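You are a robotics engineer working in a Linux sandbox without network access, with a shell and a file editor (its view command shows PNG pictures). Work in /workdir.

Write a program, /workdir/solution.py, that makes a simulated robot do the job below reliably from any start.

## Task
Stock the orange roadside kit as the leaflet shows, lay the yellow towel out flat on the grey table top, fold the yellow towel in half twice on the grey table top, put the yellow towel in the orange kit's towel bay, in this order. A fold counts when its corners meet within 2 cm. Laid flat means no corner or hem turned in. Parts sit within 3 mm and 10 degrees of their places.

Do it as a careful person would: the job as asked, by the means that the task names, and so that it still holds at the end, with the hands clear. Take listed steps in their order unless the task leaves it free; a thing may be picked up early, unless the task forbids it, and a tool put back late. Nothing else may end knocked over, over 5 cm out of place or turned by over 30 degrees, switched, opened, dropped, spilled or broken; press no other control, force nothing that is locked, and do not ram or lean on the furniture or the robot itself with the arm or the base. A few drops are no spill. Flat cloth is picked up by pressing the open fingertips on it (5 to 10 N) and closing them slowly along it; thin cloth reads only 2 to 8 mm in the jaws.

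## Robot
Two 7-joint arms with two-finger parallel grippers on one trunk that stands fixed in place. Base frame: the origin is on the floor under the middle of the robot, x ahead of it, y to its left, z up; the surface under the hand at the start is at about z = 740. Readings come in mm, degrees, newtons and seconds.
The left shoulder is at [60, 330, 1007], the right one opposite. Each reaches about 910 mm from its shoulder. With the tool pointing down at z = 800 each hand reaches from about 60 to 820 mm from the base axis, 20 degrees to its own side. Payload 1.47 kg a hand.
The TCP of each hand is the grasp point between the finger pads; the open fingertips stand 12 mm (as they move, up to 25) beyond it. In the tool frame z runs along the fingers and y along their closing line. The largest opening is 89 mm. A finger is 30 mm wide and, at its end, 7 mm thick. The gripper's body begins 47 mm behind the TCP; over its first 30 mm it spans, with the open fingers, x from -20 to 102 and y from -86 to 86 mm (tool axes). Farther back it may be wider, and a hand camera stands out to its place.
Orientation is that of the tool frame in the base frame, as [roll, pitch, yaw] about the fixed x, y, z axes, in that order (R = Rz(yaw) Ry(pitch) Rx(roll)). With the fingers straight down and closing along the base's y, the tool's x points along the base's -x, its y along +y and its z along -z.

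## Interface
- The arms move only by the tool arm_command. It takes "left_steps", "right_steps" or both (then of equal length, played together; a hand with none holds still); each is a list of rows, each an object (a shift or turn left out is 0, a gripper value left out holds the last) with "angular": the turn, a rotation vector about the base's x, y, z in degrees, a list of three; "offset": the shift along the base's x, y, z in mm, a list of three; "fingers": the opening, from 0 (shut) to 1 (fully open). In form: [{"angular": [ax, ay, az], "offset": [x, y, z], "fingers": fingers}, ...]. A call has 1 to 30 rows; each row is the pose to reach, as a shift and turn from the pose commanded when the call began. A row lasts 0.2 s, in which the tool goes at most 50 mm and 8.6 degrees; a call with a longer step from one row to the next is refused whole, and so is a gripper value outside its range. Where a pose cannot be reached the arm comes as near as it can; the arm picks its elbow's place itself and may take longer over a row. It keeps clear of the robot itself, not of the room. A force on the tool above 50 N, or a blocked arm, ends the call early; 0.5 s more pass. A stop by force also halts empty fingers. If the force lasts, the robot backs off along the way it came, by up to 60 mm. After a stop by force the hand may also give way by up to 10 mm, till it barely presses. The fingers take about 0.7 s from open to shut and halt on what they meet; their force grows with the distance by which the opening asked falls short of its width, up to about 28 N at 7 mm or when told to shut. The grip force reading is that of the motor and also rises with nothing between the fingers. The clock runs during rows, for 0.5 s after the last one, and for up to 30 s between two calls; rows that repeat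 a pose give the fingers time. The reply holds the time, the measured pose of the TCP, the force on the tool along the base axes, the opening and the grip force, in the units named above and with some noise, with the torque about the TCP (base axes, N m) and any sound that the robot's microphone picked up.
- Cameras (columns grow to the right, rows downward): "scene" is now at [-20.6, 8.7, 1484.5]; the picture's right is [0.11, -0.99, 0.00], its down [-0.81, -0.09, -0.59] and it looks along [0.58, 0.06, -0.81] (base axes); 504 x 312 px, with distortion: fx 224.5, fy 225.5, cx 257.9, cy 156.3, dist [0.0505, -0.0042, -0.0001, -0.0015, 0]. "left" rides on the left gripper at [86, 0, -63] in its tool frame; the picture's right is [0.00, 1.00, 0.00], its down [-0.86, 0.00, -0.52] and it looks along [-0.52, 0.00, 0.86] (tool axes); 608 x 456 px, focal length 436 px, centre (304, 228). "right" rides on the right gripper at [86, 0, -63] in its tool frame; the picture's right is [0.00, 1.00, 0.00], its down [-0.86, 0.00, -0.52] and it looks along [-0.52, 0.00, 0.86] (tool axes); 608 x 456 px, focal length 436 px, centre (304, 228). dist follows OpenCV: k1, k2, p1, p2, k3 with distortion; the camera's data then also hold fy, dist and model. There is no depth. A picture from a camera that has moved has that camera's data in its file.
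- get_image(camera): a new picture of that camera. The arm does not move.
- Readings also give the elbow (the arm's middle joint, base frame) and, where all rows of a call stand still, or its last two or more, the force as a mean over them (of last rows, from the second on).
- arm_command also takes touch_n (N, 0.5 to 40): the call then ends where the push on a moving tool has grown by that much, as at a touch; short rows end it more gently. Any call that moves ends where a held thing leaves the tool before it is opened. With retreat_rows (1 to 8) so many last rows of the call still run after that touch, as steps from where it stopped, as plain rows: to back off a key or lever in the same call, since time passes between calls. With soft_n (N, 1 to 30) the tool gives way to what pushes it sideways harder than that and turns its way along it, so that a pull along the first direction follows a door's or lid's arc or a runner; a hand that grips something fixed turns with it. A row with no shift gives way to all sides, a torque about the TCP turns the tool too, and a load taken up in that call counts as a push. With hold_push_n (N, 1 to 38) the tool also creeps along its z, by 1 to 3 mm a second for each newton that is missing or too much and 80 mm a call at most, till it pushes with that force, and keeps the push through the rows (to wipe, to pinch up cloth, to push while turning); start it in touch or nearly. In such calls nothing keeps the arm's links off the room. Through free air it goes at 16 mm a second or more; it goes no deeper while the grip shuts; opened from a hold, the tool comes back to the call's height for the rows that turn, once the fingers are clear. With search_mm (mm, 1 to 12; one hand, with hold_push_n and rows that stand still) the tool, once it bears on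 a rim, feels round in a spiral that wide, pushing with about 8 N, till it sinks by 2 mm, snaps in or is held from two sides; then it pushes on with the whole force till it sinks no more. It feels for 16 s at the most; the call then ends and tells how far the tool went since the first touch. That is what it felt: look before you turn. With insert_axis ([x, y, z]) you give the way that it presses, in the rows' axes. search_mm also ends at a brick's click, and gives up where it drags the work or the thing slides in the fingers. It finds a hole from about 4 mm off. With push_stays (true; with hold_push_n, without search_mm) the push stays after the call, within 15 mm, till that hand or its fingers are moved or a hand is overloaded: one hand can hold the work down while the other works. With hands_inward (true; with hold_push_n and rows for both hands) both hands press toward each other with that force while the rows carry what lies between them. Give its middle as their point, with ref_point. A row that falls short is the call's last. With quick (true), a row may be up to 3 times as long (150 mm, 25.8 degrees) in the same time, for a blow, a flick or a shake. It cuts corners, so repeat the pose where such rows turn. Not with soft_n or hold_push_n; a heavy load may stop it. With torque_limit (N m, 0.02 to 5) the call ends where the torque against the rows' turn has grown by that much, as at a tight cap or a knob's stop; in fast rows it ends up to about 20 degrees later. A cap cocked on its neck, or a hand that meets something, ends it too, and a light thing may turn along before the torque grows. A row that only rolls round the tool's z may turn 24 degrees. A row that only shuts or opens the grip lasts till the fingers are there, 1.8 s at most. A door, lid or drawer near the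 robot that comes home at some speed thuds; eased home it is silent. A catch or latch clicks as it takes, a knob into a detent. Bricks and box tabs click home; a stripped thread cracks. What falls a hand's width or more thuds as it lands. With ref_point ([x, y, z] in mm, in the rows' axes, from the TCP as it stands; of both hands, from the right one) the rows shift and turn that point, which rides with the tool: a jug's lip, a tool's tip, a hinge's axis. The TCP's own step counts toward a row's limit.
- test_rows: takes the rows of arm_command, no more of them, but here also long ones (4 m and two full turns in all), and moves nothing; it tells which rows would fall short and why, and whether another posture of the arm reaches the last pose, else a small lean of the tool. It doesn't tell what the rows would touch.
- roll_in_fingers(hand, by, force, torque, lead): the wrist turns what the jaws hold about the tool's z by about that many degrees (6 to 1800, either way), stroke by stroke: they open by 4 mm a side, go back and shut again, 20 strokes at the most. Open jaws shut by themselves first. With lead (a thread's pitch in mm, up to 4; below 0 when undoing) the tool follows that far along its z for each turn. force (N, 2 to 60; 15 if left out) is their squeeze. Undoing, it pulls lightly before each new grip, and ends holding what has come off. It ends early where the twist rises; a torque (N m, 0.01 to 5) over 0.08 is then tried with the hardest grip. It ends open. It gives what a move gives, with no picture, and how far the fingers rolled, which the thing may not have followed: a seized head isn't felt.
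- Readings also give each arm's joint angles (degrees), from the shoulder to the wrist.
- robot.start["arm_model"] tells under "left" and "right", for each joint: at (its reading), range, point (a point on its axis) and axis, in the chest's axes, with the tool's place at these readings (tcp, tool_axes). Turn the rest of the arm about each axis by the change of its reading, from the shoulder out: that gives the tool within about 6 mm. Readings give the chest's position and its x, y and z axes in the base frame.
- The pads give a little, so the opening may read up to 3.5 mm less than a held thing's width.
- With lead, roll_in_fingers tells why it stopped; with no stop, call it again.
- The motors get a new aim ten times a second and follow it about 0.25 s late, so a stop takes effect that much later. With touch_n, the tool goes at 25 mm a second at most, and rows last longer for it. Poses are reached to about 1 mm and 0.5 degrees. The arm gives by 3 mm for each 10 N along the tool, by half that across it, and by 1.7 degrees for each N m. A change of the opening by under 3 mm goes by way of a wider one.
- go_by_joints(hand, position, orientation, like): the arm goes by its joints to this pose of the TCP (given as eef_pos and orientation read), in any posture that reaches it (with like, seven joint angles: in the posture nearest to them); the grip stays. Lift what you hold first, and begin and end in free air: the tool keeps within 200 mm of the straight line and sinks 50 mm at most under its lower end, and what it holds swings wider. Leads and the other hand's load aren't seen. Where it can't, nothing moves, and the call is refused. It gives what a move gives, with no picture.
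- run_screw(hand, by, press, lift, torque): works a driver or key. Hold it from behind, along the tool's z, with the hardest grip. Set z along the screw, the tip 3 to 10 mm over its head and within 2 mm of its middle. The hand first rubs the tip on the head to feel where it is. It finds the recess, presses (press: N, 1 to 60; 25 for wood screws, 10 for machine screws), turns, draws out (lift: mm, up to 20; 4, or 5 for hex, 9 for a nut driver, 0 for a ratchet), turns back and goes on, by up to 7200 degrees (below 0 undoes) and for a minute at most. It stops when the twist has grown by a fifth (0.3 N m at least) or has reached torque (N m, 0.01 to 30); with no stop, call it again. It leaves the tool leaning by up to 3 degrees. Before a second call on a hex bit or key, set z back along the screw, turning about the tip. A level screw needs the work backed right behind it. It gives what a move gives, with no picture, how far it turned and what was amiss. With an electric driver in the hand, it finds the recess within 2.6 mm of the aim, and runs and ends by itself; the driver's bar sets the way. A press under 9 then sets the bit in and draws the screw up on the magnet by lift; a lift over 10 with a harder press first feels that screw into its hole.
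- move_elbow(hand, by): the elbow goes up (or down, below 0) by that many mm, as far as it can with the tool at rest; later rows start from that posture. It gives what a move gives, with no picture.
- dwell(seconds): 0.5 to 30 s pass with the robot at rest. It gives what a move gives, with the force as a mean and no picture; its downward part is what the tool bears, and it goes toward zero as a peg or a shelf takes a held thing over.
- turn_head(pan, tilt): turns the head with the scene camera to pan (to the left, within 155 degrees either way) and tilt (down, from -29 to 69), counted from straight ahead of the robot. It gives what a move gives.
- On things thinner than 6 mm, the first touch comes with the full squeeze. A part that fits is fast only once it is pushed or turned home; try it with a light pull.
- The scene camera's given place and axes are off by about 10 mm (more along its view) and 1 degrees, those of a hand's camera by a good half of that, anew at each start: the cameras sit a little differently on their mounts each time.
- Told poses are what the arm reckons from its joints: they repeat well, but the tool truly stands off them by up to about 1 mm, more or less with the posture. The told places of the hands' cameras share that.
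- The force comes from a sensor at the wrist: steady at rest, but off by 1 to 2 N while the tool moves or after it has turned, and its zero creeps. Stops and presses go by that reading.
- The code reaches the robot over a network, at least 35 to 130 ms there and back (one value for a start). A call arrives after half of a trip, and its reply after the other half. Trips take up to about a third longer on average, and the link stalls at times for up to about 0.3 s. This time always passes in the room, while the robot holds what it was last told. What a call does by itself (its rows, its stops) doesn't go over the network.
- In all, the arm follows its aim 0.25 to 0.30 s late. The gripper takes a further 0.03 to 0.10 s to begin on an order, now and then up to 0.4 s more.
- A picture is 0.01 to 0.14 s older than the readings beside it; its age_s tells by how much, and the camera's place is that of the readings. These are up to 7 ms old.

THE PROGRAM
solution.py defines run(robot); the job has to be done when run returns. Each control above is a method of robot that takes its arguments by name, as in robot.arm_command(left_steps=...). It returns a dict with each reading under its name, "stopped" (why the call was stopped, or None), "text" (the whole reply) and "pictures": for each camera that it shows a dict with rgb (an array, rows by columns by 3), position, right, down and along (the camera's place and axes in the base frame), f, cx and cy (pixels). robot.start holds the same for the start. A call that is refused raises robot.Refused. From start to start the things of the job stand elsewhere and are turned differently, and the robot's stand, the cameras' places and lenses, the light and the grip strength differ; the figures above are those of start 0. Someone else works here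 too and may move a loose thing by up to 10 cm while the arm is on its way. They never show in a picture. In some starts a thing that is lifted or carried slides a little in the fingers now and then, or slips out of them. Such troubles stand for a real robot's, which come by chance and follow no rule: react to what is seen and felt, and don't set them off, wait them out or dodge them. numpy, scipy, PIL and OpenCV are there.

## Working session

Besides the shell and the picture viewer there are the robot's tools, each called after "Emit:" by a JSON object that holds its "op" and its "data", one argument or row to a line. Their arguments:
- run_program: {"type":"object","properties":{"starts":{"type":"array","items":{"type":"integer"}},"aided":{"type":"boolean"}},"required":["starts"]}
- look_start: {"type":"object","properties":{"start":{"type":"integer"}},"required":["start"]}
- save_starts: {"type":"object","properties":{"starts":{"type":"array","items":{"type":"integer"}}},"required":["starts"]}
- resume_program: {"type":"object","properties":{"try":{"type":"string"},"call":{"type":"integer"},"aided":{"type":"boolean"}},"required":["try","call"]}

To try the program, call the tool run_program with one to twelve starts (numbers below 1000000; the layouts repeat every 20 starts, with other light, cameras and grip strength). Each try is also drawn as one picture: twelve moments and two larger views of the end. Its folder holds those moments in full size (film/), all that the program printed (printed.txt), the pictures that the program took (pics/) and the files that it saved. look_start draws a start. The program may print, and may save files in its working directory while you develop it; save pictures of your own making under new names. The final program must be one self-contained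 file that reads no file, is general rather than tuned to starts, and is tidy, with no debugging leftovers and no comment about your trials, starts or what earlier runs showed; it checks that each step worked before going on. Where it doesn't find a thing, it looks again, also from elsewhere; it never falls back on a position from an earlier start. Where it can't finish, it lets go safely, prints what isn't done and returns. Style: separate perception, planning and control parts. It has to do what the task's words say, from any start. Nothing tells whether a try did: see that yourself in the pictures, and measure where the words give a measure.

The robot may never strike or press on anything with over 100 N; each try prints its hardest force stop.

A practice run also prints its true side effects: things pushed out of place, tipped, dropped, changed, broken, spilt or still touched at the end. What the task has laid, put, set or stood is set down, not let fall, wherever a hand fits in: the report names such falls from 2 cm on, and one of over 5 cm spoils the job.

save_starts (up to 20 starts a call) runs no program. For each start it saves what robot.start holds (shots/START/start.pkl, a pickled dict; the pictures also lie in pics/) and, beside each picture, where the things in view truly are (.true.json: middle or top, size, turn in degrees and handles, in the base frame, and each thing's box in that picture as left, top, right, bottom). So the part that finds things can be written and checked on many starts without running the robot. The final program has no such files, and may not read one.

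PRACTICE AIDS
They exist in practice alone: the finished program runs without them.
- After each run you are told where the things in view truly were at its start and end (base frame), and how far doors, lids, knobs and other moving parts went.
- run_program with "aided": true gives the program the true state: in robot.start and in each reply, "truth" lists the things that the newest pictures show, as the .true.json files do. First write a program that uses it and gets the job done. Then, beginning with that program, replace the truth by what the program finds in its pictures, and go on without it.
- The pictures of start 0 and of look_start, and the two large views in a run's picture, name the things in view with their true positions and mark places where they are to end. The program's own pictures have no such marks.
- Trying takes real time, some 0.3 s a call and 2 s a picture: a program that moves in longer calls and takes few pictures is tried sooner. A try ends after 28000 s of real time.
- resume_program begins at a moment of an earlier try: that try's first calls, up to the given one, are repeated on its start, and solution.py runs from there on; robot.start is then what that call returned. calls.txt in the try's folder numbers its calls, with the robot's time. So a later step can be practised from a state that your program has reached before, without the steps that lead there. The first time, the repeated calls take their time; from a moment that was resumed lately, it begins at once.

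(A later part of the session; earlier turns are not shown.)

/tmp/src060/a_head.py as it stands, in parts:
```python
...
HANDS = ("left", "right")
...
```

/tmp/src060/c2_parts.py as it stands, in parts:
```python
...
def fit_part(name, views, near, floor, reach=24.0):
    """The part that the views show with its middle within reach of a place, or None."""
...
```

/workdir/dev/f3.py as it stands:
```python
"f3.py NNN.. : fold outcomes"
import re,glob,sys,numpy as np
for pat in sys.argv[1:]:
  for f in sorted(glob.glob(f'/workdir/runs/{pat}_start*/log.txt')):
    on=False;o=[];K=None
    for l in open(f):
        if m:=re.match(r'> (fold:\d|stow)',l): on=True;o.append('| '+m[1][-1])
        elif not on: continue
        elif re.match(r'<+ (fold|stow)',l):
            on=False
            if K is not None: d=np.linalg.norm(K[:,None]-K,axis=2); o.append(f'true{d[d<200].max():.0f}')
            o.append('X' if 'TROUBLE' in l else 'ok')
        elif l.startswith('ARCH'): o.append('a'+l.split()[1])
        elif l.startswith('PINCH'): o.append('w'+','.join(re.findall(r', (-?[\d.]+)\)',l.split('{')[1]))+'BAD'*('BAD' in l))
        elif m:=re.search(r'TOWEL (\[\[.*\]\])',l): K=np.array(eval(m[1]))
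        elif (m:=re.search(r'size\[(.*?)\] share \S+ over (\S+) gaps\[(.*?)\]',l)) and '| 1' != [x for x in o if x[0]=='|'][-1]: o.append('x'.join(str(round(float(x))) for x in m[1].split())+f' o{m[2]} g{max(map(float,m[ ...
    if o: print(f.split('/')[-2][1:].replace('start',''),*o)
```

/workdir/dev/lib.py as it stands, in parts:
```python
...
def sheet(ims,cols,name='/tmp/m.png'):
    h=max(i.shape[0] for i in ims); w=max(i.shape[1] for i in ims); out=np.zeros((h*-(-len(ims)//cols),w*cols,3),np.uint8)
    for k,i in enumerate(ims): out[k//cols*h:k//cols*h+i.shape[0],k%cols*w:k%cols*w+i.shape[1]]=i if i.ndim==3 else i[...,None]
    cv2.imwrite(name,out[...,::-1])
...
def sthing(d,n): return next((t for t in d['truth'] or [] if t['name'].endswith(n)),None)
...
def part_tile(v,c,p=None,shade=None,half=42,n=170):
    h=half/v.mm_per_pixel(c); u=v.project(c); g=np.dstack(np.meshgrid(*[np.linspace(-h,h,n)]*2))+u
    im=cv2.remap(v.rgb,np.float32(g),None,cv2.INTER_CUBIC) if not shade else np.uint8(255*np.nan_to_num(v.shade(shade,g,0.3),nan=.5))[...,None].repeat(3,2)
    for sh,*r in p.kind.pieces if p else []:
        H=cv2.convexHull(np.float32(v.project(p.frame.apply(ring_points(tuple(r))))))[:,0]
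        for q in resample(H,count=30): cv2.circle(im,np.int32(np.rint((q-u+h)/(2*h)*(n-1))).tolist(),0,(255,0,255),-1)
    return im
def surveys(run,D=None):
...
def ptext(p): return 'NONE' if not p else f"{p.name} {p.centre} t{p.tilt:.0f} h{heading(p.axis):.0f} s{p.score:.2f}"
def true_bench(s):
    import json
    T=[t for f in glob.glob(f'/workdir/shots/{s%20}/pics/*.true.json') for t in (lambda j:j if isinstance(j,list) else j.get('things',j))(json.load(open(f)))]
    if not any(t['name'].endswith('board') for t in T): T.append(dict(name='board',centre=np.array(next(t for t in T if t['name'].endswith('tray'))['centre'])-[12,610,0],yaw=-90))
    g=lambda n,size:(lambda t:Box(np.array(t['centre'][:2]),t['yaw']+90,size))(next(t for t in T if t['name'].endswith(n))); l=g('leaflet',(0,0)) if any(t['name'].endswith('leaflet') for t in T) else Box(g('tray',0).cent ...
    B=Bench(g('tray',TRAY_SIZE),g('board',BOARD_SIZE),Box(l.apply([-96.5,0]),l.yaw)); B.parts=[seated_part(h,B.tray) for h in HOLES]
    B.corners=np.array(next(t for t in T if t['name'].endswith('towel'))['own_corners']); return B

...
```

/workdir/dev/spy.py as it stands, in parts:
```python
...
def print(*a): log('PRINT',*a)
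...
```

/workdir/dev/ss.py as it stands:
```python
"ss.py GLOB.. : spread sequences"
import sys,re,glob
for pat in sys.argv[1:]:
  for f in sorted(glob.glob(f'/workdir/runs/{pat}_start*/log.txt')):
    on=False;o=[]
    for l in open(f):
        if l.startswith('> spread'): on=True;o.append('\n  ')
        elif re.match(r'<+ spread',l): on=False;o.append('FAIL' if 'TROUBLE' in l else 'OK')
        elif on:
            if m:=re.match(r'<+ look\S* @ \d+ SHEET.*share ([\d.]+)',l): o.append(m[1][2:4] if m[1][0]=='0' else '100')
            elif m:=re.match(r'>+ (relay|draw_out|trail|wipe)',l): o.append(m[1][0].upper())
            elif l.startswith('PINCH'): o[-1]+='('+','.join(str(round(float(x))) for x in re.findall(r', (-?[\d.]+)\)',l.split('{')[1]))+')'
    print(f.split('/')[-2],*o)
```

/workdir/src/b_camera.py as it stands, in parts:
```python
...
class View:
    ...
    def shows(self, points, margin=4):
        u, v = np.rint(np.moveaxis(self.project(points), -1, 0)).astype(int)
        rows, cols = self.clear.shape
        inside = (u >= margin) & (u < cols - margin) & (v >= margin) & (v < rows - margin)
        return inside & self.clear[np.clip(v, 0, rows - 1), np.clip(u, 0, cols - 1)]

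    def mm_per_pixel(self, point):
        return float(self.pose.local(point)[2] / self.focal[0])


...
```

Emit:
{"op": "run_program", "data": {
  "starts": [240,242,244,246,247,249,250,251,254,256,257,259],
  "aided": true
}}

```text
start 240: the program ran to its end; ended at 1510 s after 849 calls; force stops 0; side effects: none; picture: runs/061_start240/film.png
truly, at the start (base frame, mm): green grease pot middle [674.0, -282.0, 767.0], turned 30.0 degrees; red tape roll middle [464.0, -198.0, 758.0], turned 11.0 degrees; spare wheel bearing middle [334.0, -290.0, 750.0], turned -173.0 degrees; yellow paste bottle middle [550.0, -302.0, 783.0], turned -95.0 degrees; gold wheel nut middle [775.0, -176.0, 755.0], turned 112.0 degrees; gold wheel nut middle [632.0, -88.0, 755.0], turned 89.0 degrees; gold wheel nut middle [570.0, -98.0, 755.0], turned -173.0 degrees; blue penlight middle [369.0, -116.0, 778.0], turned -95.0 degrees; yellow towel middle [479.0, 120.0, 756.0], its own corners [[511.0, 234.0, 741.0], [587.0, 104.0, 741.0], [525.0, 56.0, 760.0], [407.0, 116.0, 743.0]], 35% lying open; grey table top top [670.0, 95.0, 740.0], turned -90.0 degrees; orange kit's towel bay top [457.0, 405.0, 744.0], turned -90.0 degrees; spares board middle [529.0, -247.0, 744.0], turned -89.0 degrees; orange kit tray middle [522.0, 405.0, 750.0], turned -90.0 degrees; roadside kit leaflet middle [806.0, 91.0, 873.0], turned -90.0 degrees
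truly, at the end (base frame, mm): green grease pot middle [650.0, 470.0, 762.0], turned -90.0 degrees; red tape roll middle [650.0, 405.0, 753.0], turned 70.0 degrees; spare wheel bearing middle [650.0, 339.0, 754.0], turned -127.0 degrees; yellow paste bottle middle [587.0, 487.0, 778.0], turned -88.0 degrees; gold wheel nut middle [588.0, 363.0, 759.0], turned -30.0 degrees; gold wheel nut middle [588.0, 446.0, 759.0], turned 150.0 degrees; gold wheel nut middle [588.0, 404.0, 759.0], turned -30.0 degrees; blue penlight middle [588.0, 322.0, 782.0], turned -35.0 degrees; yellow towel middle [447.0, 398.0, 748.0], its own corners [[377.0, 332.0, 745.0], [381.0, 327.0, 753.0], [381.0, 326.0, 751.0], [379.0, 326.0, 750.0]], 27% lying open; grey table top top [670.0, 95.0, 740.0], turned -90.0 degrees; orange kit's towel bay top [457.0, 405.0, 744.0], turned -90.0 degrees; orange kit tray middle [522.0, 405.0, 750.0], turned -90.0 degrees; spares board middle [529.0, -247.0, 744.0], turned -89.0 degrees

start 242: the program ran to its end; ended at 828 s after 513 calls; force stops 0; side effects: none; picture: runs/061_start242/film.png
truly, at the start (base frame, mm): green grease pot middle [588.0, -332.0, 767.0], turned 27.0 degrees; red tape roll middle [429.0, -367.0, 758.0], turned 158.0 degrees; spare wheel bearing middle [484.0, -242.0, 759.0], turned -76.0 degrees; yellow paste bottle middle [344.0, -83.0, 774.0], turned -177.0 degrees; gold wheel nut middle [621.0, -482.0, 755.0], turned -116.0 degrees; gold wheel nut middle [407.0, -224.0, 764.0], turned 39.0 degrees; gold wheel nut middle [410.0, -311.0, 764.0], turned -16.0 degrees; blue penlight middle [639.0, -426.0, 778.0], turned -99.0 degrees; yellow towel middle [491.0, 2.0, 754.0], its own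 corners [[581.0, 94.0, 741.0], [600.0, -55.0, 741.0], [433.0, -148.0, 741.0], [416.0, 10.0, 741.0]], 44% lying open; grey table top top [620.0, -5.0, 740.0], turned -90.0 degrees; orange kit's towel bay top [407.0, 305.0, 744.0], turned -90.0 degrees; spares board middle [443.0, -294.0, 744.0], turned -91.0 degrees; orange kit tray middle [472.0, 305.0, 750.0], turned -90.0 degrees
truly, at the end (base frame, mm): green grease pot middle [601.0, 372.0, 762.0], turned -94.0 degrees; red tape roll middle [601.0, 305.0, 753.0], turned -129.0 degrees; spare wheel bearing middle [531.0, -28.0, 750.0], turned -152.0 degrees; yellow paste bottle middle [344.0, -83.0, 774.0], turned -177.0 degrees; gold wheel nut middle [621.0, -482.0, 755.0], turned -116.0 degrees; gold wheel nut middle [407.0, -224.0, 764.0], turned 39.0 degrees; gold wheel nut middle [410.0, -311.0, 764.0], turned -16.0 degrees; blue penlight middle [639.0, -426.0, 778.0], turned -99.0 degrees; yellow towel middle [398.0, 171.0, 755.0], its own corners [[294.0, 195.0, 741.0], [440.0, 122.0, 741.0], [577.0, 113.0, 741.0], [386.0, 92.0, 741.0]], 40% lying open; grey table top top [620.0, -5.0, 740.0], turned -90.0 degrees; orange kit's towel bay top [407.0, 305.0, 744.0], turned -90.0 degrees; spares board middle [443.0, -294.0, 744.0], turned -91.0 degrees; orange kit tray middle [472.0, 305.0, 750.0], turned -90.0 degrees

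start 244: the program ran to its end; ended at 1170 s after 698 calls; force stops 0; side effects: none; picture: runs/061_start244/film.png
truly, at the start (base frame, mm): green grease pot middle [556.0, -366.0, 758.0], turned 11.0 degrees; red tape roll middle [458.0, -326.0, 749.0], turned 109.0 degrees; spare wheel bearing middle [707.0, -234.0, 750.0], turned 116.0 degrees; yellow paste bottle middle [620.0, -164.0, 783.0], turned -56.0 degrees; gold wheel nut middle [452.0, -56.0, 755.0], turned 16.0 degrees; gold wheel nut middle [377.0, -178.0, 764.0], turned -109.0 degrees; gold wheel nut middle [575.0, -128.0, 764.0], turned 52.0 degrees; blue penlight middle [327.0, -260.0, 787.0], turned -67.0 degrees; yellow towel middle [530.0, 93.0, 755.0], its own corners [[604.0, 175.0, 741.0], [614.0, 21.0, 741.0], [534.0, -5.0, 741.0], [454.0, 130.0, 741.0]], 35% lying open; grey table top top [620.0, 95.0, 740.0], turned -90.0 degrees; orange kit's towel bay top [407.0, 405.0, 744.0], turned -90.0 degrees; spares board middle [478.0, -196.0, 744.0], turned -92.0 degrees; orange kit tray middle [472.0, 405.0, 750.0], turned -90.0 degrees; roadside kit leaflet middle [792.0, 79.0, 873.0], turned -91.0 degrees
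truly, at the end (base frame, mm): green grease pot middle [599.0, 472.0, 762.0], turned -92.0 degrees; red tape roll middle [601.0, 406.0, 753.0], turned -158.0 degrees; spare wheel bearing middle [600.0, 339.0, 754.0], turned -169.0 degrees; yellow paste bottle middle [537.0, 487.0, 778.0], turned -94.0 degrees; gold wheel nut middle [538.0, 365.0, 759.0], turned 152.0 degrees; gold wheel nut middle [538.0, 406.0, 759.0], turned 33.0 degrees; gold wheel nut middle [537.0, 446.0, 759.0], turned 152.0 degrees; blue penlight middle [539.0, 323.0, 782.0], turned -7.0 degrees; yellow towel middle [400.0, 398.0, 748.0], its own corners [[333.0, 331.0, 750.0], [332.0, 325.0, 748.0], [332.0, 326.0, 746.0], [332.0, 329.0, 745.0]], 26% lying open; grey table top top [620.0, 95.0, 740.0], turned -90.0 degrees; orange kit's towel bay top [407.0, 405.0, 744.0], turned -90.0 degrees; orange kit tray middle [472.0, 405.0, 750.0], turned -90.0 degrees; spares board middle [478.0, -196.0, 744.0], turned -92.0 degrees

start 246: the program ran to its end; ended at 1318 s after 818 calls; force stops 0; side effects: none; picture: runs/061_start246/film.png
truly, at the start (base frame, mm): green grease pot middle [456.0, -196.0, 767.0], turned 120.0 degrees; red tape roll middle [792.0, -237.0, 749.0], turned 77.0 degrees; spare wheel bearing middle [727.0, -320.0, 750.0], turned -34.0 degrees; yellow paste bottle middle [445.0, -412.0, 774.0], turned 178.0 degrees; gold wheel nut middle [516.0, -391.0, 755.0], turned 69.0 degrees; gold wheel nut middle [371.0, -321.0, 764.0], turned -61.0 degrees; gold wheel nut middle [675.0, -130.0, 755.0], turned 51.0 degrees; blue penlight middle [690.0, -398.0, 778.0], turned 30.0 degrees; yellow towel middle [468.0, 3.0, 755.0], its own corners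 [[546.0, 80.0, 741.0], [539.0, -78.0, 741.0], [451.0, -109.0, 741.0], [393.0, 37.0, 742.0]], 37% lying open; grey table top top [670.0, 45.0, 740.0], turned -90.0 degrees; orange kit's towel bay top [457.0, 355.0, 744.0], turned -90.0 degrees; orange kit tray middle [522.0, 355.0, 750.0], turned -90.0 degrees
truly, at the end (base frame, mm): green grease pot middle [649.0, 421.0, 762.0], turned -97.0 degrees; red tape roll middle [650.0, 354.0, 753.0], turned 141.0 degrees; spare wheel bearing middle [650.0, 290.0, 754.0], turned 29.0 degrees; yellow paste bottle middle [588.0, 436.0, 778.0], turned -88.0 degrees; gold wheel nut middle [587.0, 354.0, 759.0], turned -90.0 degrees; gold wheel nut middle [587.0, 395.0, 759.0], turned 30.0 degrees; gold wheel nut middle [587.0, 313.0, 759.0], turned -30.0 degrees; blue penlight middle [587.0, 272.0, 782.0], turned 102.0 degrees; yellow towel middle [449.0, 349.0, 748.0], its own corners [[380.0, 278.0, 750.0], [382.0, 277.0, 749.0], [386.0, 281.0, 747.0], [383.0, 280.0, 745.0]], 26% lying open; grey table top top [670.0, 45.0, 740.0], turned -90.0 degrees; orange kit's towel bay top [457.0, 355.0, 744.0], turned -90.0 degrees; orange kit tray middle [522.0, 355.0, 750.0], turned -90.0 degrees; spares board middle [510.0, -255.0, 744.0], turned -90.0 degrees

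start 247: the program ran to its end; ended at 1865 s after 1039 calls; force stops 0; side effects: rk towel is still touched; picture: runs/061_start247/film.png
truly, at the start (base frame, mm): green grease pot middle [681.0, -303.0, 758.0], turned 155.0 degrees; red tape roll middle [255.0, -162.0, 755.0], turned -179.0 degrees; spare wheel bearing middle [270.0, -37.0, 750.0], turned 64.0 degrees; yellow paste bottle middle [397.0, -273.0, 783.0], turned -135.0 degrees; gold wheel nut middle [348.0, -263.0, 764.0], turned 139.0 degrees; gold wheel nut middle [302.0, -368.0, 755.0], turned -156.0 degrees; gold wheel nut middle [410.0, -125.0, 755.0], turned 91.0 degrees; blue penlight middle [227.0, -268.0, 778.0], turned -131.0 degrees; yellow towel middle [427.0, 68.0, 755.0], its own corners [[470.0, 178.0, 741.0], [535.0, 40.0, 741.0], [467.0, -21.0, 741.0], [351.0, 41.0, 741.0]], 36% lying open; grey table top top [570.0, 45.0, 740.0], turned -90.0 degrees; orange kit's towel bay top [357.0, 355.0, 744.0], turned -90.0 degrees; spares board middle [410.0, -255.0, 744.0], turned -90.0 degrees; orange kit tray middle [422.0, 355.0, 750.0], turned -90.0 degrees; roadside kit leaflet middle [738.0, -8.0, 873.0], turned -110.0 degrees
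truly, at the end (base frame, mm): green grease pot middle [549.0, 422.0, 762.0], turned -93.0 degrees; red tape roll middle [550.0, 355.0, 753.0], turned 167.0 degrees; spare wheel bearing middle [551.0, 289.0, 754.0], turned 126.0 degrees; yellow paste bottle middle [487.0, 436.0, 778.0], turned -95.0 degrees; gold wheel nut middle [488.0, 394.0, 759.0], turned -150.0 degrees; gold wheel nut middle [488.0, 313.0, 759.0], turned -90.0 degrees; gold wheel nut middle [487.0, 353.0, 759.0], turned -149.0 degrees; blue penlight middle [488.0, 272.0, 782.0], turned -71.0 degrees; yellow towel middle [382.0, 37.0, 742.0], its own corners [[316.0, 182.0, 741.0], [318.0, 185.0, 742.0], [313.0, -110.0, 748.0], [331.0, -89.0, 741.0]], 51% lying open; grey table top top [570.0, 45.0, 740.0], turned -90.0 degrees; orange kit's towel bay top [357.0, 355.0, 744.0], turned -90.0 degrees; roadside kit leaflet middle [738.0, -8.0, 873.0], turned -110.0 degrees; spares board middle [410.0, -255.0, 744.0], turned -90.0 degrees; orange kit tray middle [422.0, 355.0, 750.0], turned -90.0 degrees

start 249: the program ran to its end; ended at 1109 s after 650 calls; force stops 0; side effects: none; picture: runs/061_start249/film.png
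truly, at the start (base frame, mm): green grease pot middle [637.0, -389.0, 758.0], turned -173.0 degrees; red tape roll middle [796.0, -310.0, 749.0], turned -134.0 degrees; spare wheel bearing middle [750.0, -127.0, 750.0], turned 118.0 degrees; yellow paste bottle middle [600.0, -226.0, 783.0], turned 165.0 degrees; gold wheel nut middle [481.0, -64.0, 755.0], turned 26.0 degrees; gold wheel nut middle [711.0, -69.0, 755.0], turned 101.0 degrees; gold wheel nut middle [609.0, -275.0, 764.0], turned 115.0 degrees; blue penlight middle [657.0, -257.0, 787.0], turned 10.0 degrees; yellow towel middle [570.0, 150.0, 757.0], its own corners [[613.0, 254.0, 741.0], [670.0, 114.0, 741.0], [608.0, 45.0, 741.0], [487.0, 127.0, 741.0]], 36% lying open; grey table top top [720.0, 95.0, 740.0], turned -90.0 degrees; orange kit's towel bay top [507.0, 405.0, 744.0], turned -90.0 degrees; spares board middle [560.0, -205.0, 744.0], turned -90.0 degrees; orange kit tray middle [572.0, 405.0, 750.0], turned -90.0 degrees
truly, at the end (base frame, mm): green grease pot middle [699.0, 472.0, 762.0], turned -90.0 degrees; red tape roll middle [700.0, 406.0, 753.0], turned -81.0 degrees; spare wheel bearing middle [701.0, 339.0, 754.0], turned 156.0 degrees; yellow paste bottle middle [637.0, 487.0, 778.0], turned -89.0 degrees; gold wheel nut middle [638.0, 405.0, 759.0], turned 151.0 degrees; gold wheel nut middle [638.0, 363.0, 759.0], turned -90.0 degrees; gold wheel nut middle [638.0, 446.0, 759.0], turned -150.0 degrees; blue penlight middle [639.0, 323.0, 782.0], turned 86.0 degrees; yellow towel middle [501.0, 399.0, 748.0], its own corners [[435.0, 328.0, 750.0], [435.0, 327.0, 748.0], [433.0, 328.0, 747.0], [434.0, 331.0, 745.0]], 26% lying open; grey table top top [720.0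, 95.0, 740.0], turned -90.0 degrees; orange kit's towel bay top [507.0, 405.0, 744.0], turned -90.0 degrees; orange kit tray middle [572.0, 405.0, 750.0], turned -90.0 degrees

start 250: the program ran to its end; ended at 1632 s after 943 calls; force stops 0; side effects: none; picture: runs/061_start250/film.png
truly, at the start (base frame, mm): green grease pot middle [312.0, -256.0, 764.0], turned -8.0 degrees; red tape roll middle [522.0, -519.0, 749.0], turned 96.0 degrees; spare wheel bearing middle [620.0, -326.0, 756.0], turned -131.0 degrees; yellow paste bottle middle [604.0, -496.0, 774.0], turned 63.0 degrees; gold wheel nut middle [419.0, -475.0, 755.0], turned -121.0 degrees; gold wheel nut middle [431.0, -364.0, 764.0], turned -80.0 degrees; gold wheel nut middle [641.0, -217.0, 755.0], turned -47.0 degrees; blue penlight middle [371.0, -519.0, 778.0], turned 18.0 degrees; yellow towel middle [486.0, -63.0, 754.0], its own corners [[509.0, 43.0, 741.0], [605.0, -84.0, 741.0], [531.0, -170.0, 741.0], [427.0, -82.0, 741.0]], 38% lying open; grey table top top [620.0, -55.0, 740.0], turned -90.0 degrees; orange kit's towel bay top [407.0, 255.0, 744.0], turned -90.0 degrees; spares board middle [460.0, -355.0, 744.0], turned -90.0 degrees; orange kit tray middle [472.0, 255.0, 750.0], turned -90.0 degrees; roadside kit leaflet middle [781.0, -172.0, 873.0], turned -89.0 degrees
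truly, at the end (base frame, mm): green grease pot middle [599.0, 321.0, 762.0], turned -92.0 degrees; red tape roll middle [600.0, 256.0, 753.0], turned -166.0 degrees; spare wheel bearing middle [600.0, 189.0, 754.0], turned -64.0 degrees; yellow paste bottle middle [537.0, 338.0, 778.0], turned -94.0 degrees; gold wheel nut middle [538.0, 212.0, 759.0], turned -90.0 degrees; gold wheel nut middle [537.0, 295.0, 759.0], turned 30.0 degrees; gold wheel nut middle [537.0, 254.0, 759.0], turned -89.0 degrees; blue penlight middle [539.0, 172.0, 782.0], turned 137.0 degrees; yellow towel middle [395.0, 248.0, 748.0], its own corners [[322.0, 182.0, 749.0], [325.0, 176.0, 748.0], [327.0, 179.0, 746.0], [327.0, 182.0, 745.0]], 27% lying open; grey table top top [620.0, -55.0, 740.0], turned -90.0 degrees; orange kit's towel bay top [407.0, 255.0, 744.0], turned -90.0 degrees; spares board middle [460.0, -355.0, 744.0], turned -90.0 degrees; orange kit tray middle [472.0, 255.0, 750.0], turned -90.0 degrees

start 251: the program ran to its end; ended at 1600 s after 936 calls; force stops 0; side effects: none; picture: runs/061_start251/film.png
truly, at the start (base frame, mm): green grease pot middle [728.0, -222.0, 758.0], turned -143.0 degrees; red tape roll middle [525.0, -259.0, 758.0], turned 175.0 degrees; spare wheel bearing middle [372.0, -404.0, 750.0], turned -124.0 degrees; yellow paste bottle middle [526.0, -357.0, 752.0], turned -175.0 degrees; gold wheel nut middle [577.0, -398.0, 755.0], turned -158.0 degrees; gold wheel nut middle [566.0, -156.0, 764.0], turned 19.0 degrees; gold wheel nut middle [526.0, -175.0, 764.0], turned 87.0 degrees; blue penlight middle [444.0, -119.0, 778.0], turned 112.0 degrees; yellow towel middle [589.0, -7.0, 754.0], its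 own corners [[638.0, 92.0, 741.0], [696.0, -50.0, 741.0], [629.0, -96.0, 749.0], [512.0, -26.0, 741.0]], 39% lying open; orange kit's towel bay top [457.0, 355.0, 744.0], turned -90.0 degrees; spares board middle [531.0, -237.0, 744.0], turned -85.0 degrees
truly, at the end (base frame, mm): green grease pot middle [651.0, 421.0, 762.0], turned -90.0 degrees; red tape roll middle [650.0, 355.0, 753.0], turned -123.0 degrees; spare wheel bearing middle [650.0, 289.0, 754.0], turned -25.0 degrees; yellow paste bottle middle [588.0, 437.0, 778.0], turned -87.0 degrees; gold wheel nut middle [588.0, 313.0, 759.0], turned -150.0 degrees; gold wheel nut middle [588.0, 396.0, 759.0], turned 30.0 degrees; gold wheel nut middle [588.0, 354.0, 759.0], turned -150.0 degrees; blue penlight middle [588.0, 272.0, 782.0], turned 160.0 degrees; yellow towel middle [446.0, 351.0, 748.0], its own corners [[375.0, 282.0, 751.0], [374.0, 285.0, 745.0], [375.0, 283.0, 756.0], [382.0, 279.0, 750.0]], 27% lying open; grey table top top [670.0, 45.0, 740.0], turned -90.0 degrees; orange kit's towel bay top [457.0, 355.0, 744.0], turned -90.0 degrees; orange kit tray middle [522.0, 355.0, 750.0], turned -90.0 degrees; spares board middle [531.0, -238.0, 744.0], turned -85.0 degrees

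start 254: the program ran to its end; ended at 954 s after 558 calls; force stops 0; side effects: none; picture: runs/061_start254/film.png
truly, at the start (base frame, mm): green grease pot middle [599.0, -232.0, 767.0], turned -77.0 degrees; red tape roll middle [508.0, -126.0, 758.0], turned -31.0 degrees; spare wheel bearing middle [324.0, 18.0, 751.0], turned 123.0 degrees; yellow paste bottle middle [602.0, -64.0, 774.0], turned -141.0 degrees; gold wheel nut middle [444.0, -215.0, 764.0], turned 78.0 degrees; gold wheel nut middle [591.0, -329.0, 755.0], turned 19.0 degrees; gold wheel nut middle [313.0, -265.0, 764.0], turned 106.0 degrees; blue penlight middle [434.0, -344.0, 778.0], turned -78.0 degrees; yellow towel middle [448.0, 81.0, 755.0], its own corners [[499.0, 184.0, 741.0], [559.0, 44.0, 741.0], [481.0, -13.0, 760.0], [361.0, 64.0, 741.0]], 37% lying open; grey table top top [620.0, 95.0, 740.0], turned -90.0 degrees; orange kit's towel bay top [407.0, 405.0, 744.0], turned -90.0 degrees; spares board middle [460.0, -205.0, 744.0], turned -90.0 degrees; orange kit tray middle [472.0, 405.0, 750.0], turned -90.0 degrees; roadside kit leaflet middle [766.0, 14.0, 873.0], turned -87.0 degrees
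truly, at the end (base frame, mm): green grease pot middle [600.0, 470.0, 762.0], turned -88.0 degrees; red tape roll middle [600.0, 405.0, 753.0], turned 30.0 degrees; spare wheel bearing middle [600.0, 339.0, 754.0], turned 175.0 degrees; yellow paste bottle middle [538.0, 487.0, 778.0], turned -92.0 degrees; gold wheel nut middle [538.0, 445.0, 759.0], turned 150.0 degrees; gold wheel nut middle [538.0, 363.0, 759.0], turned 150.0 degrees; gold wheel nut middle [538.0, 404.0, 759.0], turned -91.0 degrees; blue penlight middle [538.0, 322.0, 782.0], turned 5.0 degrees; yellow towel middle [398.0, 397.0, 748.0], its own corners [[334.0, 331.0, 745.0], [328.0, 331.0, 750.0], [326.0, 324.0, 748.0], [331.0, 326.0, 747.0]], 27% lying open; grey table top top [620.0, 95.0, 740.0], turned -90.0 degrees; orange kit's towel bay top [407.0, 405.0, 744.0], turned -90.0 degrees; orange kit tray middle [472.0, 405.0, 750.0], turned -90.0 degrees; spares board middle [460.0, -205.0, 744.0], turned -90.0 degrees

start 256: the program ran to its end; ended at 1028 s after 622 calls; force stops 0; side effects: none; picture: runs/061_start256/film.png
truly, at the start (base frame, mm): green grease pot middle [653.0, -117.0, 758.0], turned 72.0 degrees; red tape roll middle [651.0, -293.0, 749.0], turned 108.0 degrees; spare wheel bearing middle [325.0, -44.0, 750.0], turned -40.0 degrees; yellow paste bottle middle [291.0, -193.0, 774.0], turned 66.0 degrees; gold wheel nut middle [386.0, -81.0, 755.0], turned -50.0 degrees; gold wheel nut middle [464.0, -368.0, 755.0], turned -110.0 degrees; gold wheel nut middle [391.0, -365.0, 755.0], turned 100.0 degrees; blue penlight middle [389.0, -146.0, 787.0], turned 103.0 degrees; yellow towel middle [457.0, 109.0, 755.0], its own corners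 [[530.0, 196.0, 741.0], [560.0, 50.0, 741.0], [466.0, -3.0, 741.0], [378.0, 102.0, 741.0]], 39% lying open; grey table top top [620.0, 95.0, 740.0], turned -90.0 degrees; orange kit's towel bay top [407.0, 405.0, 744.0], turned -90.0 degrees; spares board middle [460.0, -205.0, 744.0], turned -90.0 degrees; orange kit tray middle [472.0, 405.0, 750.0], turned -90.0 degrees
truly, at the end (base frame, mm): green grease pot middle [600.0, 470.0, 762.0], turned -91.0 degrees; red tape roll middle [599.0, 405.0, 753.0], turned -163.0 degrees; spare wheel bearing middle [601.0, 339.0, 754.0], turned -8.0 degrees; yellow paste bottle middle [538.0, 486.0, 778.0], turned -90.0 degrees; gold wheel nut middle [538.0, 445.0, 759.0], turned -81.0 degrees; gold wheel nut middle [538.0, 362.0, 759.0], turned 90.0 degrees; gold wheel nut middle [538.0, 403.0, 759.0], turned -90.0 degrees; blue penlight middle [537.0, 322.0, 782.0], turned 163.0 degrees; yellow towel middle [401.0, 396.0, 747.0], its own corners [[333.0, 325.0, 749.0], [333.0, 323.0, 747.0], [331.0, 325.0, 747.0], [336.0, 329.0, 745.0]], 27% lying open; grey table top top [620.0, 95.0, 740.0], turned -90.0 degrees; orange kit's towel bay top [407.0, 405.0, 744.0], turned -90.0 degrees; orange kit tray middle [472.0, 405.0, 750.0], turned -90.0 degrees; spares board middle [460.0, -205.0, 744.0], turned -90.0 degrees

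start 257: the program ran to its end; ended at 1758 s after 1039 calls; force stops 0; side effects: rk towel is still touched; picture: runs/061_start257/film.png
truly, at the start (base frame, mm): green grease pot middle [568.0, -66.0, 758.0], turned 71.0 degrees; red tape roll middle [868.0, -187.0, 749.0], turned 154.0 degrees; spare wheel bearing middle [478.0, -172.0, 759.0], turned 49.0 degrees; yellow paste bottle middle [800.0, -249.0, 774.0], turned -114.0 degrees; gold wheel nut middle [463.0, -230.0, 764.0], turned -109.0 degrees; gold wheel nut middle [651.0, -250.0, 764.0], turned -145.0 degrees; gold wheel nut middle [594.0, -370.0, 755.0], turned -96.0 degrees; blue penlight middle [545.0, -134.0, 787.0], turned -56.0 degrees; yellow towel middle [520.0, 123.0, 756.0], its own corners [[569.0, 224.0, 741.0], [622.0, 82.0, 741.0], [543.0, -1.0, 745.0], [475.0, 117.0, 741.0]], 37% lying open; grey table top top [720.0, 95.0, 740.0], turned -90.0 degrees; orange kit's towel bay top [507.0, 405.0, 744.0], turned -90.0 degrees; spares board middle [560.0, -205.0, 744.0], turned -90.0 degrees; orange kit tray middle [572.0, 405.0, 750.0], turned -90.0 degrees
truly, at the end (base frame, mm): green grease pot middle [700.0, 472.0, 762.0], turned -88.0 degrees; red tape roll middle [701.0, 406.0, 753.0], turned -144.0 degrees; spare wheel bearing middle [701.0, 339.0, 754.0], turned 154.0 degrees; yellow paste bottle middle [638.0, 487.0, 778.0], turned -94.0 degrees; gold wheel nut middle [638.0, 406.0, 759.0], turned 29.0 degrees; gold wheel nut middle [638.0, 446.0, 759.0], turned -30.0 degrees; gold wheel nut middle [638.0, 365.0, 759.0], turned 29.0 degrees; blue penlight middle [637.0, 323.0, 782.0], turned -12.0 degrees; yellow towel middle [511.0,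 147.0, 769.0], its own corners [[576.0, 156.0, 741.0], [604.0, 40.0, 840.0], [476.0, 191.0, 766.0], [473.0, 303.0, 771.0]], 32% lying open; grey table top top [720.0, 95.0, 740.0], turned -90.0 degrees; orange kit's towel bay top [507.0, 405.0, 744.0], turned -90.0 degrees; spares board middle [560.0, -205.0, 744.0], turned -90.0 degrees; roadside kit leaflet middle [951.0, 146.0, 873.0], turned -91.0 degrees; orange kit tray middle [572.0, 405.0, 750.0], turned -90.0 degrees

start 259: the program ran to its end; ended at 1726 s after 992 calls; force stops 0; side effects: rk towel is still touched; picture: runs/061_start259/film.png
truly, at the start (base frame, mm): green grease pot middle [387.0, -54.0, 759.0], turned -171.0 degrees; red tape roll middle [447.0, -409.0, 749.0], turned -8.0 degrees; spare wheel bearing middle [649.0, -236.0, 759.0], turned 7.0 degrees; yellow paste bottle middle [586.0, -131.0, 774.0], turned -123.0 degrees; gold wheel nut middle [729.0, -386.0, 755.0], turned 147.0 degrees; gold wheel nut middle [507.0, -272.0, 764.0], turned -11.0 degrees; gold wheel nut middle [418.0, -125.0, 755.0], turned 160.0 degrees; blue penlight middle [357.0, -116.0, 778.0], turned -118.0 degrees; yellow towel middle [473.0, 63.0, 755.0], its own corners [[515.0, 165.0, 741.0], [582.0, 24.0, 741.0], [515.0, -34.0, 751.0], [388.0, 40.0, 741.0]], 38% lying open; grey table top top [670.0, 45.0, 740.0], turned -90.0 degrees; orange kit's towel bay top [457.0, 355.0, 744.0], turned -90.0 degrees; spares board middle [523.0, -254.0, 744.0], turned -90.0 degrees; orange kit tray middle [522.0, 355.0, 750.0], turned -90.0 degrees
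truly, at the end (base frame, mm): spare wheel bearing middle [650.0, 289.0, 754.0], turned 68.0 degrees; gold wheel nut middle [588.0, 312.0, 759.0], turned 151.0 degrees; blue penlight middle [588.0, 271.0, 782.0], turned -57.0 degrees; yellow towel middle [428.0, 6.0, 746.0], its own corners [[371.0, -61.0, 741.0], [359.0, -64.0, 749.0], [358.0, -70.0, 743.0], [363.0, -68.0, 742.0]], 26% lying open; grey table top top [670.0, 45.0, 740.0], turned -90.0 degrees; orange kit tray middle [522.0, 355.0, 750.0], turned -90.0 degrees; roadside kit leaflet middle [807.0, 9.0, 873.0], turned -88.0 degrees; spares board middle [523.0, -254.0, 744.0], turned -90.0 degrees
```

```bash
cd /workdir; for s in 240 242 244 246 247 249 250 251 254 256 257 259; do python dev/pl.py 061_start$s | sed -E 's/ [LR]:[a-z]{3}~?#[0-9]+//g; s/ (relay|draw_out|wipe|trail|shake_out)(:[A-Za-z]+)?#[0-9]+//g' | cut -c1-900; done; python dev/ss.py 061 | cut -c1-400; python dev/f3.py 061 | cut -c1-350
```

```text
start240 survey#0@0 survey#134@256 survey#361@691 spread#397@720 fold:1#739@1339 fold:2#760@1384 stow#792@1448 survey#812@1478 [#849 The job is done.] END 1510s real 3178
start242 survey#0@0 <#68  stopped in row 15 (left hand): the held thing left the tool; the commanded pose is now the measured one > [#70 the bearing has slipped out of the fingers.] survey#72@121 survey#192@340@412 [#264 no bearing is in sight and within reach.] survey#266@465 [#310 no bearing is in sight and within reach.] survey#313@541 [#363 no bearing is in sight and within reach.] survey#366@617 [#410 no bearing is in sight and within reach.] survey#413@675 [#463 no bearing is in sight and within reach.] survey#466@753 [#510 no bearing is in sight and within reach.] [#513 Not done: stock the kit, lay the towel out flat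, fold the towel twice, put the towel in its bay.] END 828s real 1378
start244 survey#0@0 survey#177@316 [#229 the wheel nut is no longer where it was seen.] survey#231@386 survey#400@695 spread#438@727 fold:1#585@994 fold:2#607@1037 stow#641@1103 survey#661@1135 [#698 The job is done.] END 1170s real 2518
start246 survey#0@0 <#50  stopped in row 12 (right hand): the held thing left the tool; the commanded pose is now the measured one > [#52 the bearing has slipped out of the fingers.] survey#54@85 survey#197@348 <#331  stopped in row 13 (right hand): the held thing left the tool; the commanded pose is now the measured one > [#333 the wheel nut has slipped out of the fingers.] survey#335@582 [#515 the penlight does not go into its hole.] survey#517@882 survey#575@960 spread#611@985 fold:1#701@1147 fold:2#724@1190 stow#760@1256 survey#781@1288 [#818 The job is done.] END 1318s real 2559
start247 survey#0@0 [#97 the tape roll is no longer where it was seen.] survey#99@177 survey#198@348 survey#403@733 spread#442@769 fold:1#574@1020 fold:2#596@1064 BAD#614 [#623 the towel could not be pinched well.] survey#627@1125 spread#661@1151 fold:1#1007@1802 fold:2#1028@1844 [#1039 TIMEUP] END 1865s real 4201
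start249 survey#0@0 survey#163@305 survey#384@709 spread#420@738 fold:1#540@952 fold:2#560@993 stow#592@1052 survey#613@1079 [#650 The job is done.] END 1109s real 2282
start250 survey#0@0 [#54 the bearing is no longer where it was seen.] survey#56@98 survey#234@421 <#367  stopped in row 13 (right hand): the held thing left the tool; the commanded pose is now the measured one > [#369 the wheel nut has slipped out of the fingers.] survey#371@655 survey#539@956 spread#575@986 fold:1#822@1448 fold:2#845@1492 stow#883@1557 survey#906@1597 [#943 The job is done.] END 1632s real 3121
start251 survey#0@0 survey#162@297 survey#344@618 spread#380@647 fold:1#821@1433 fold:2#842@1476 stow#878@1540 survey#899@1570 [#936 The job is done.] END 1600s real 4144
start254 survey#0@0 survey#132@241 survey#315@574 spread#351@602 fold:1#441@774 fold:2#461@815 stow#501@891 survey#521@922 [#558 The job is done.] END 954s real 1974
start256 survey#0@0 survey#141@255 [#272 the wheel nut is no longer where it was seen.] survey#274@484 survey#379@662 spread#415@689 fold:1#506@852 fold:2#528@896 stow#565@964 survey#585@996 [#622 The job is done.] END 1028s real 2021
start257 survey#0@0 [#115 the tape roll is no longer where it was seen.] survey#117@222 survey#210@370 survey#397@713 spread#433@743 fold:1#524@902 fold:2#547@948 BAD#570 [#579 the towel could not be pinched well.] survey#583@1005 spread#617@1029 fold:1#774@1303 fold:2#796@1347 BAD#809 [#818 the towel could not be pinched well.] survey#822@1402 spread#856@1426 [#1039 TIMEUP] END 1758s real 4228
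start259 survey#0@0 survey#140@258 survey#328@595 spread#364@624 fold:1#507@881 fold:2#528@925 BAD#554 [#563 the towel could not be pinched well.] survey#567@987 spread#601@1012 fold:1#942@1636 fold:2#965@1681 [#992 TIMEUP] END 1726s real 4232
061_start240 
   32 D(3) 67 R(3,3) 85 R(2,2) 99 W 98 R(2,2) 80 R(3,2) 94 W 95 W 97 W 98 R(2,3) 87 R(3,2) 93 R(2,3) 89 R(3,3) 99 W 98 OK
061_start242
061_start244 
   34 D(3) 39 D(3) 84 R(2,3) 87 R(2,3) 100 W 100 W 100 OK
061_start246 
   34 D(3) 54 R(3,3) 85 R(3,3) 99 OK
061_start247 
   33 D(3) 52 R(3,3) 84 R(3,2) 94 W 98 W 98 OK 
   49 R(5,3) 29 T(4) 26 T(3) 35 T(7) 42 42 R(2,7) 43 D(3) 41 R(4,12) 52 R(4,3) 83 R(3,4) 98 W 99 R(3,3) 84 R(3,2) 96 W 99 OK
061_start249 
   33 D(3) 49 R(4,3) 55 55 R(3,3) 65 R(3,3) 99 OK
061_start250 
   36 D(3) 47 R(3,3) 59 R(3,3) 87 R(3,3) 96 W 97 W 98 R(3,2) 87 R(2,3) 100 W 100 W 100 OK
061_start251 
   37 D(2) 23 D(8) 19 R(5,4) 25 T(6) 32 T(2) 47 47 R(3,4) 44 D(4) 44 R(3,4) 41 R(3,13) 80 R(3,4) 97 W 97 R(3,2) 86 R(2,3) 84 R(2,3) 95 W 97 R(2,3) 80 R(3,3) 99 OK
061_start254 
   35 D(3) 52 R(3,3) 85 R(3,3) 100 OK
061_start256 
   35 D(3) 58 R(3,3) 68 R(2,3) 98 OK
061_start257 
   35 D(3) 63 R(3,3) 87 R(3,2) 100 OK 
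   49 R(6,3) 47 R(7,3) 47 R(4,3) 53 R(3,3) 90 W 91 W 97 OK 
   48 R(6,3) 31 R(8,8) 33 D(2) 32 R(3,4) 31 D(3) 33 R(12,3) 28 T(14)
061_start259 
   36 D(3) 55 R(3,2) 72 R(3,3) 99 W 99 W 99 OK 
   49 R(4,2) 53 R(6,2) 54 R(3,2) 52 R(6,3) 58 R(2,3) 86 R(3,3) 81 R(3,3) 92 R(2,3) 74 R(3,3) 95 R(3,3) 74 R(3,3) 100 W 100 OK
61_240 | 1 w3.2,3.2 true5 ok | 2 a8.0 w3.2,7.9 147x150 o1.8 g3 true12 ok | w w5.8 147x150 o2.5 g3 true10 ok
61_244 | 1 w2.8,3.2 true19 ok | 2 a16.0 w3.2,7.6 148x151 o2.0 g4 true37 ok | w w4.8 149x152 o1.5 g4 true6 ok
61_246 | 1 w2.9,2.9 true6 ok | 2 a8.0 w3.2,6.4 147x150 o2.1 g4 true15 ok | w w4.8 148x150 o2.1 g4 true7 ok
61_247 | 1 w2.9,3.3 true7 ok | 2 w2.4,33.2BAD true7 X | 1 w2.9,2.9 true29 ok | 2
61_249 | 1 w3.2,2.9 true8 ok | 2 a8.0 w2.9,6.7 148x150 o3.2 g5 true17 ok | w w4.8 149x152 o1.8 g4 true6 ok
61_250 | 1 w3.1,2.9 true14 ok | 2 a10.5 w3.6,6.7 147x151 o2.0 g3 true32 ok | w w4.8 148x152 o1.8 g4 true7 ok
61_251 | 1 w2.9,3.2 true9 ok | 2 a8.0 w3.6,6.5 148x151 o1.5 g4 true15 ok | w w4.7 151x152 o1.5 g4 true11 ok
61_254 | 1 w2.7,3.2 true6 ok | 2 a10.5 w3.6,6.8 149x152 o3.8 g6 true16 ok | w w6.0 149x152 o1.7 g5 true11 ok
61_256 | 1 w2.9,2.9 true9 ok | 2 a5.0 a8.0 w3.5,7.2 147x152 o2.6 g4 true13 ok | w w4.3 148x152 o0.9 g4 true7 ok
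61_257 | 1 w2.3,2.9 true4 ok | 2 a8.0 w3.2,2.3BAD true13 X | 1 w2.9,2.9 true10 ok | 2 w2.3,32.8BAD true10 X
61_259 | 1 w2.4,2.9 true13 ok | 2 a5.5 a7.5 a9.0 w4.1,4.8BAD true21 X | 1 w2.9,2.9 true5 ok | 2 a9.5 w3.1,7.2
```

```bash
cd /workdir; grep -E "^< survey|S bear|S tape|PRINT|MOVE|^>+ trail" runs/061_start242/log.txt | cut -c1-150; cat > /tmp/a.py <<'E'
exec(open('/workdir/dev/lib.py').read())
S=list(surveys('061_start242'))
ims=[]
for n,rough,close,wide,g in S[1:]:
    T=[t for d in g for t in [sthing(d,'bearing')] if t]
    if not T: print(n,'not in view'); continue
    c=np.array(T[-1]['centre']); views=[v for h in HANDS for v in wide[h]+close[h]]
    B=true_bench(2); f=fit_part('bearing',views,c,B.floor)
    print(n,c,T[-1]['tilt'],ptext(f))
    vs=sorted([v for v in views if v.shows([c]).all()],key=lambda v:v.mm_per_pixel(c))[:4]
    if n in (S[1][0],S[3][0],S[-1][0]): ims+=[part_tile(v,c,f,half=60) for v in vs]+[part_tile(v,c,f,'busy',half=60) for v in vs]
sheet(ims,8)
E
python /tmp/a.py
```

```text
< survey @ 38 tray [472.3 305.8] -0.3 board [ 443.5 -296.5] 0.2 leaf [ 715.8 -111.2] 5.6 SHEET c[477.5 -11.6] yaw 27.0 size[229.2 145.7] share 0.402 o
   S tape roll [ 430.9 -368.7  757.8] t0 h0 s0.71 spinNone
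   S bearing [ 483.4 -241.4  758.7] t0 h0 s0.60 spinNone
MOVE right bearing [ 484.4 -242.2  779.7] y15 l0 r3 -> [ 552.3 -146.9  770.7] y20 l0 r0 
MOVE left bearing [ 553.  -145.8  770.7] y-45 l0 r-1 -> [600.  239.2 779.7] y-15 l0 r-6 FINAL
PRINT Setback: the bearing has slipped out of the fingers.
< survey @ 106 tray [472.4 306. ] -0.3 board [ 443.9 -295.9] 0.3 leaf [ 716.  -111.5] 5.7 SHEET c[464.3 -11.7] yaw 26.8 size[203.9 140. ] share 0.389 
   S tape roll [ 430.9 -368.8  757.7] t0 h0 s0.71 spinNone
   S bearing [562.3 -34.9 747.5] t0 h0 s0.57 spinNone
MOVE right tape roll [ 429.4 -368.4  779.7] y-30 l0 r-24 -> [ 552.4 -146.6  770.7] y5 l0 r-15 
MOVE left tape roll [ 552.9 -145.2  770.7] y-45 l0 r-1 -> [600.4 305.3 778.7] y-0 l0 r2 FINAL
MOVE right grease pot [ 588.3 -333.2  789.9] y0 l0 r0 -> [ 552.4 -146.6  780.9] y20 l0 r0 
MOVE left grease pot [ 552.9 -146.4  780.9] y-105 l0 r-61 -> [600.7 371.3 784.9] y117 l0 r112 FINAL
< survey @ 229 tray [472.1 305.9] -0.3 board [ 444.1 -296.8] 0.2 leaf [ 715.8 -111.3] 5.6 SHEET c[468.4 -11.1] yaw 27.3 size[213.8 138.1] share 0.388 
   S bearing [562.9 -32.5 753.2] t0 h0 s0.49 spinNone
> trail
PRINT Setback: no bearing is in sight and within reach.
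< survey @ 300 tray [472.3 305.8] -0.2 board [ 444.3 -296. ] 0.3 leaf [ 716.1 -111.1] 5.5 SHEET c[402.  167.2] yaw -20.5 size[220.5 108.8] share 0.363
   S bearing [529.1 -28.4 743.1] t180 h143 s0.52 spinNone
PRINT Setback: no bearing is in sight and within reach.
< survey @ 353 tray [472.2 305.9] -0.3 board [ 443.2 -296.6] 0.2 leaf [ 716.2 -111.3] 5.7 SHEET c[398.9 169.9] yaw -19.6 size[231.6 115.9] share 0.384
   S bearing [530.3 -28.2 746.7] t180 h107 s0.59 spinNone
PRINT Setback: no bearing is in sight and within reach.
< survey @ 400 tray [472.2 305.7] -0.3 board [ 443.5 -296.1] 0.2 leaf [ 715.8 -111.5] 5.6 SHEET c[400.2 168.7] yaw -19.8 size[229.2 115.2] share 0.380
   S bearing [529.7 -27.8 748.4] t180 h141 s0.63 spinNone
PRINT Setback: no bearing is in sight and within reach.
< survey @ 453 tray [472.2 305.8] -0.2 board [ 443.8 -297.1] 0.3 leaf [ 715.8 -111.2] 5.6 SHEET c[400.2 170.1] yaw -19.1 size[232.6 117. ] share 0.388
   S bearing [530.3 -27.  753.1] t180 h-108 s0.60 spinNone
PRINT Setback: no bearing is in sight and within reach.
< survey @ 500 tray [472.2 305.8] -0.3 board [ 442.4 -296.1] 0.3 leaf [ 716.1 -111.3] 5.5 SHEET c[403.3 167. ] yaw -20.2 size[218.9 108. ] share 0.364
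   S bearing [529.7 -28.1 746.9] t180 h-171 s0.52 spinNone
PRINT Setback: no bearing is in sight and within reach.
PRINT Not done: stock the kit, lay the towel out flat, fold the towel twice, put the towel in its bay.
74 [563. -34. 752.] 0 bearing [562.4 -34.9 747.4] t0 h0 s0.58
197 [563. -34. 752.] 0 bearing [563.1 -32.3 751. ] t8 h-97 s0.52
268 [531. -28. 750.] 180 bearing [529.1 -28.2 743.8] t180 h130 s0.52
315 [531. -28. 750.] 180 bearing [530.5 -28.3 746.2] t180 h-114 s0.59
368 [531. -28. 750.] 180 bearing [529.6 -27.9 748.8] t180 h-76 s0.63
415 [531. -28. 750.] 180 bearing [530.3 -27.1 752.7] t180 h-167 s0.61
468 [531. -28. 750.] 180 bearing [529.7 -28.4 745.7] t180 h-155 s0.52
```

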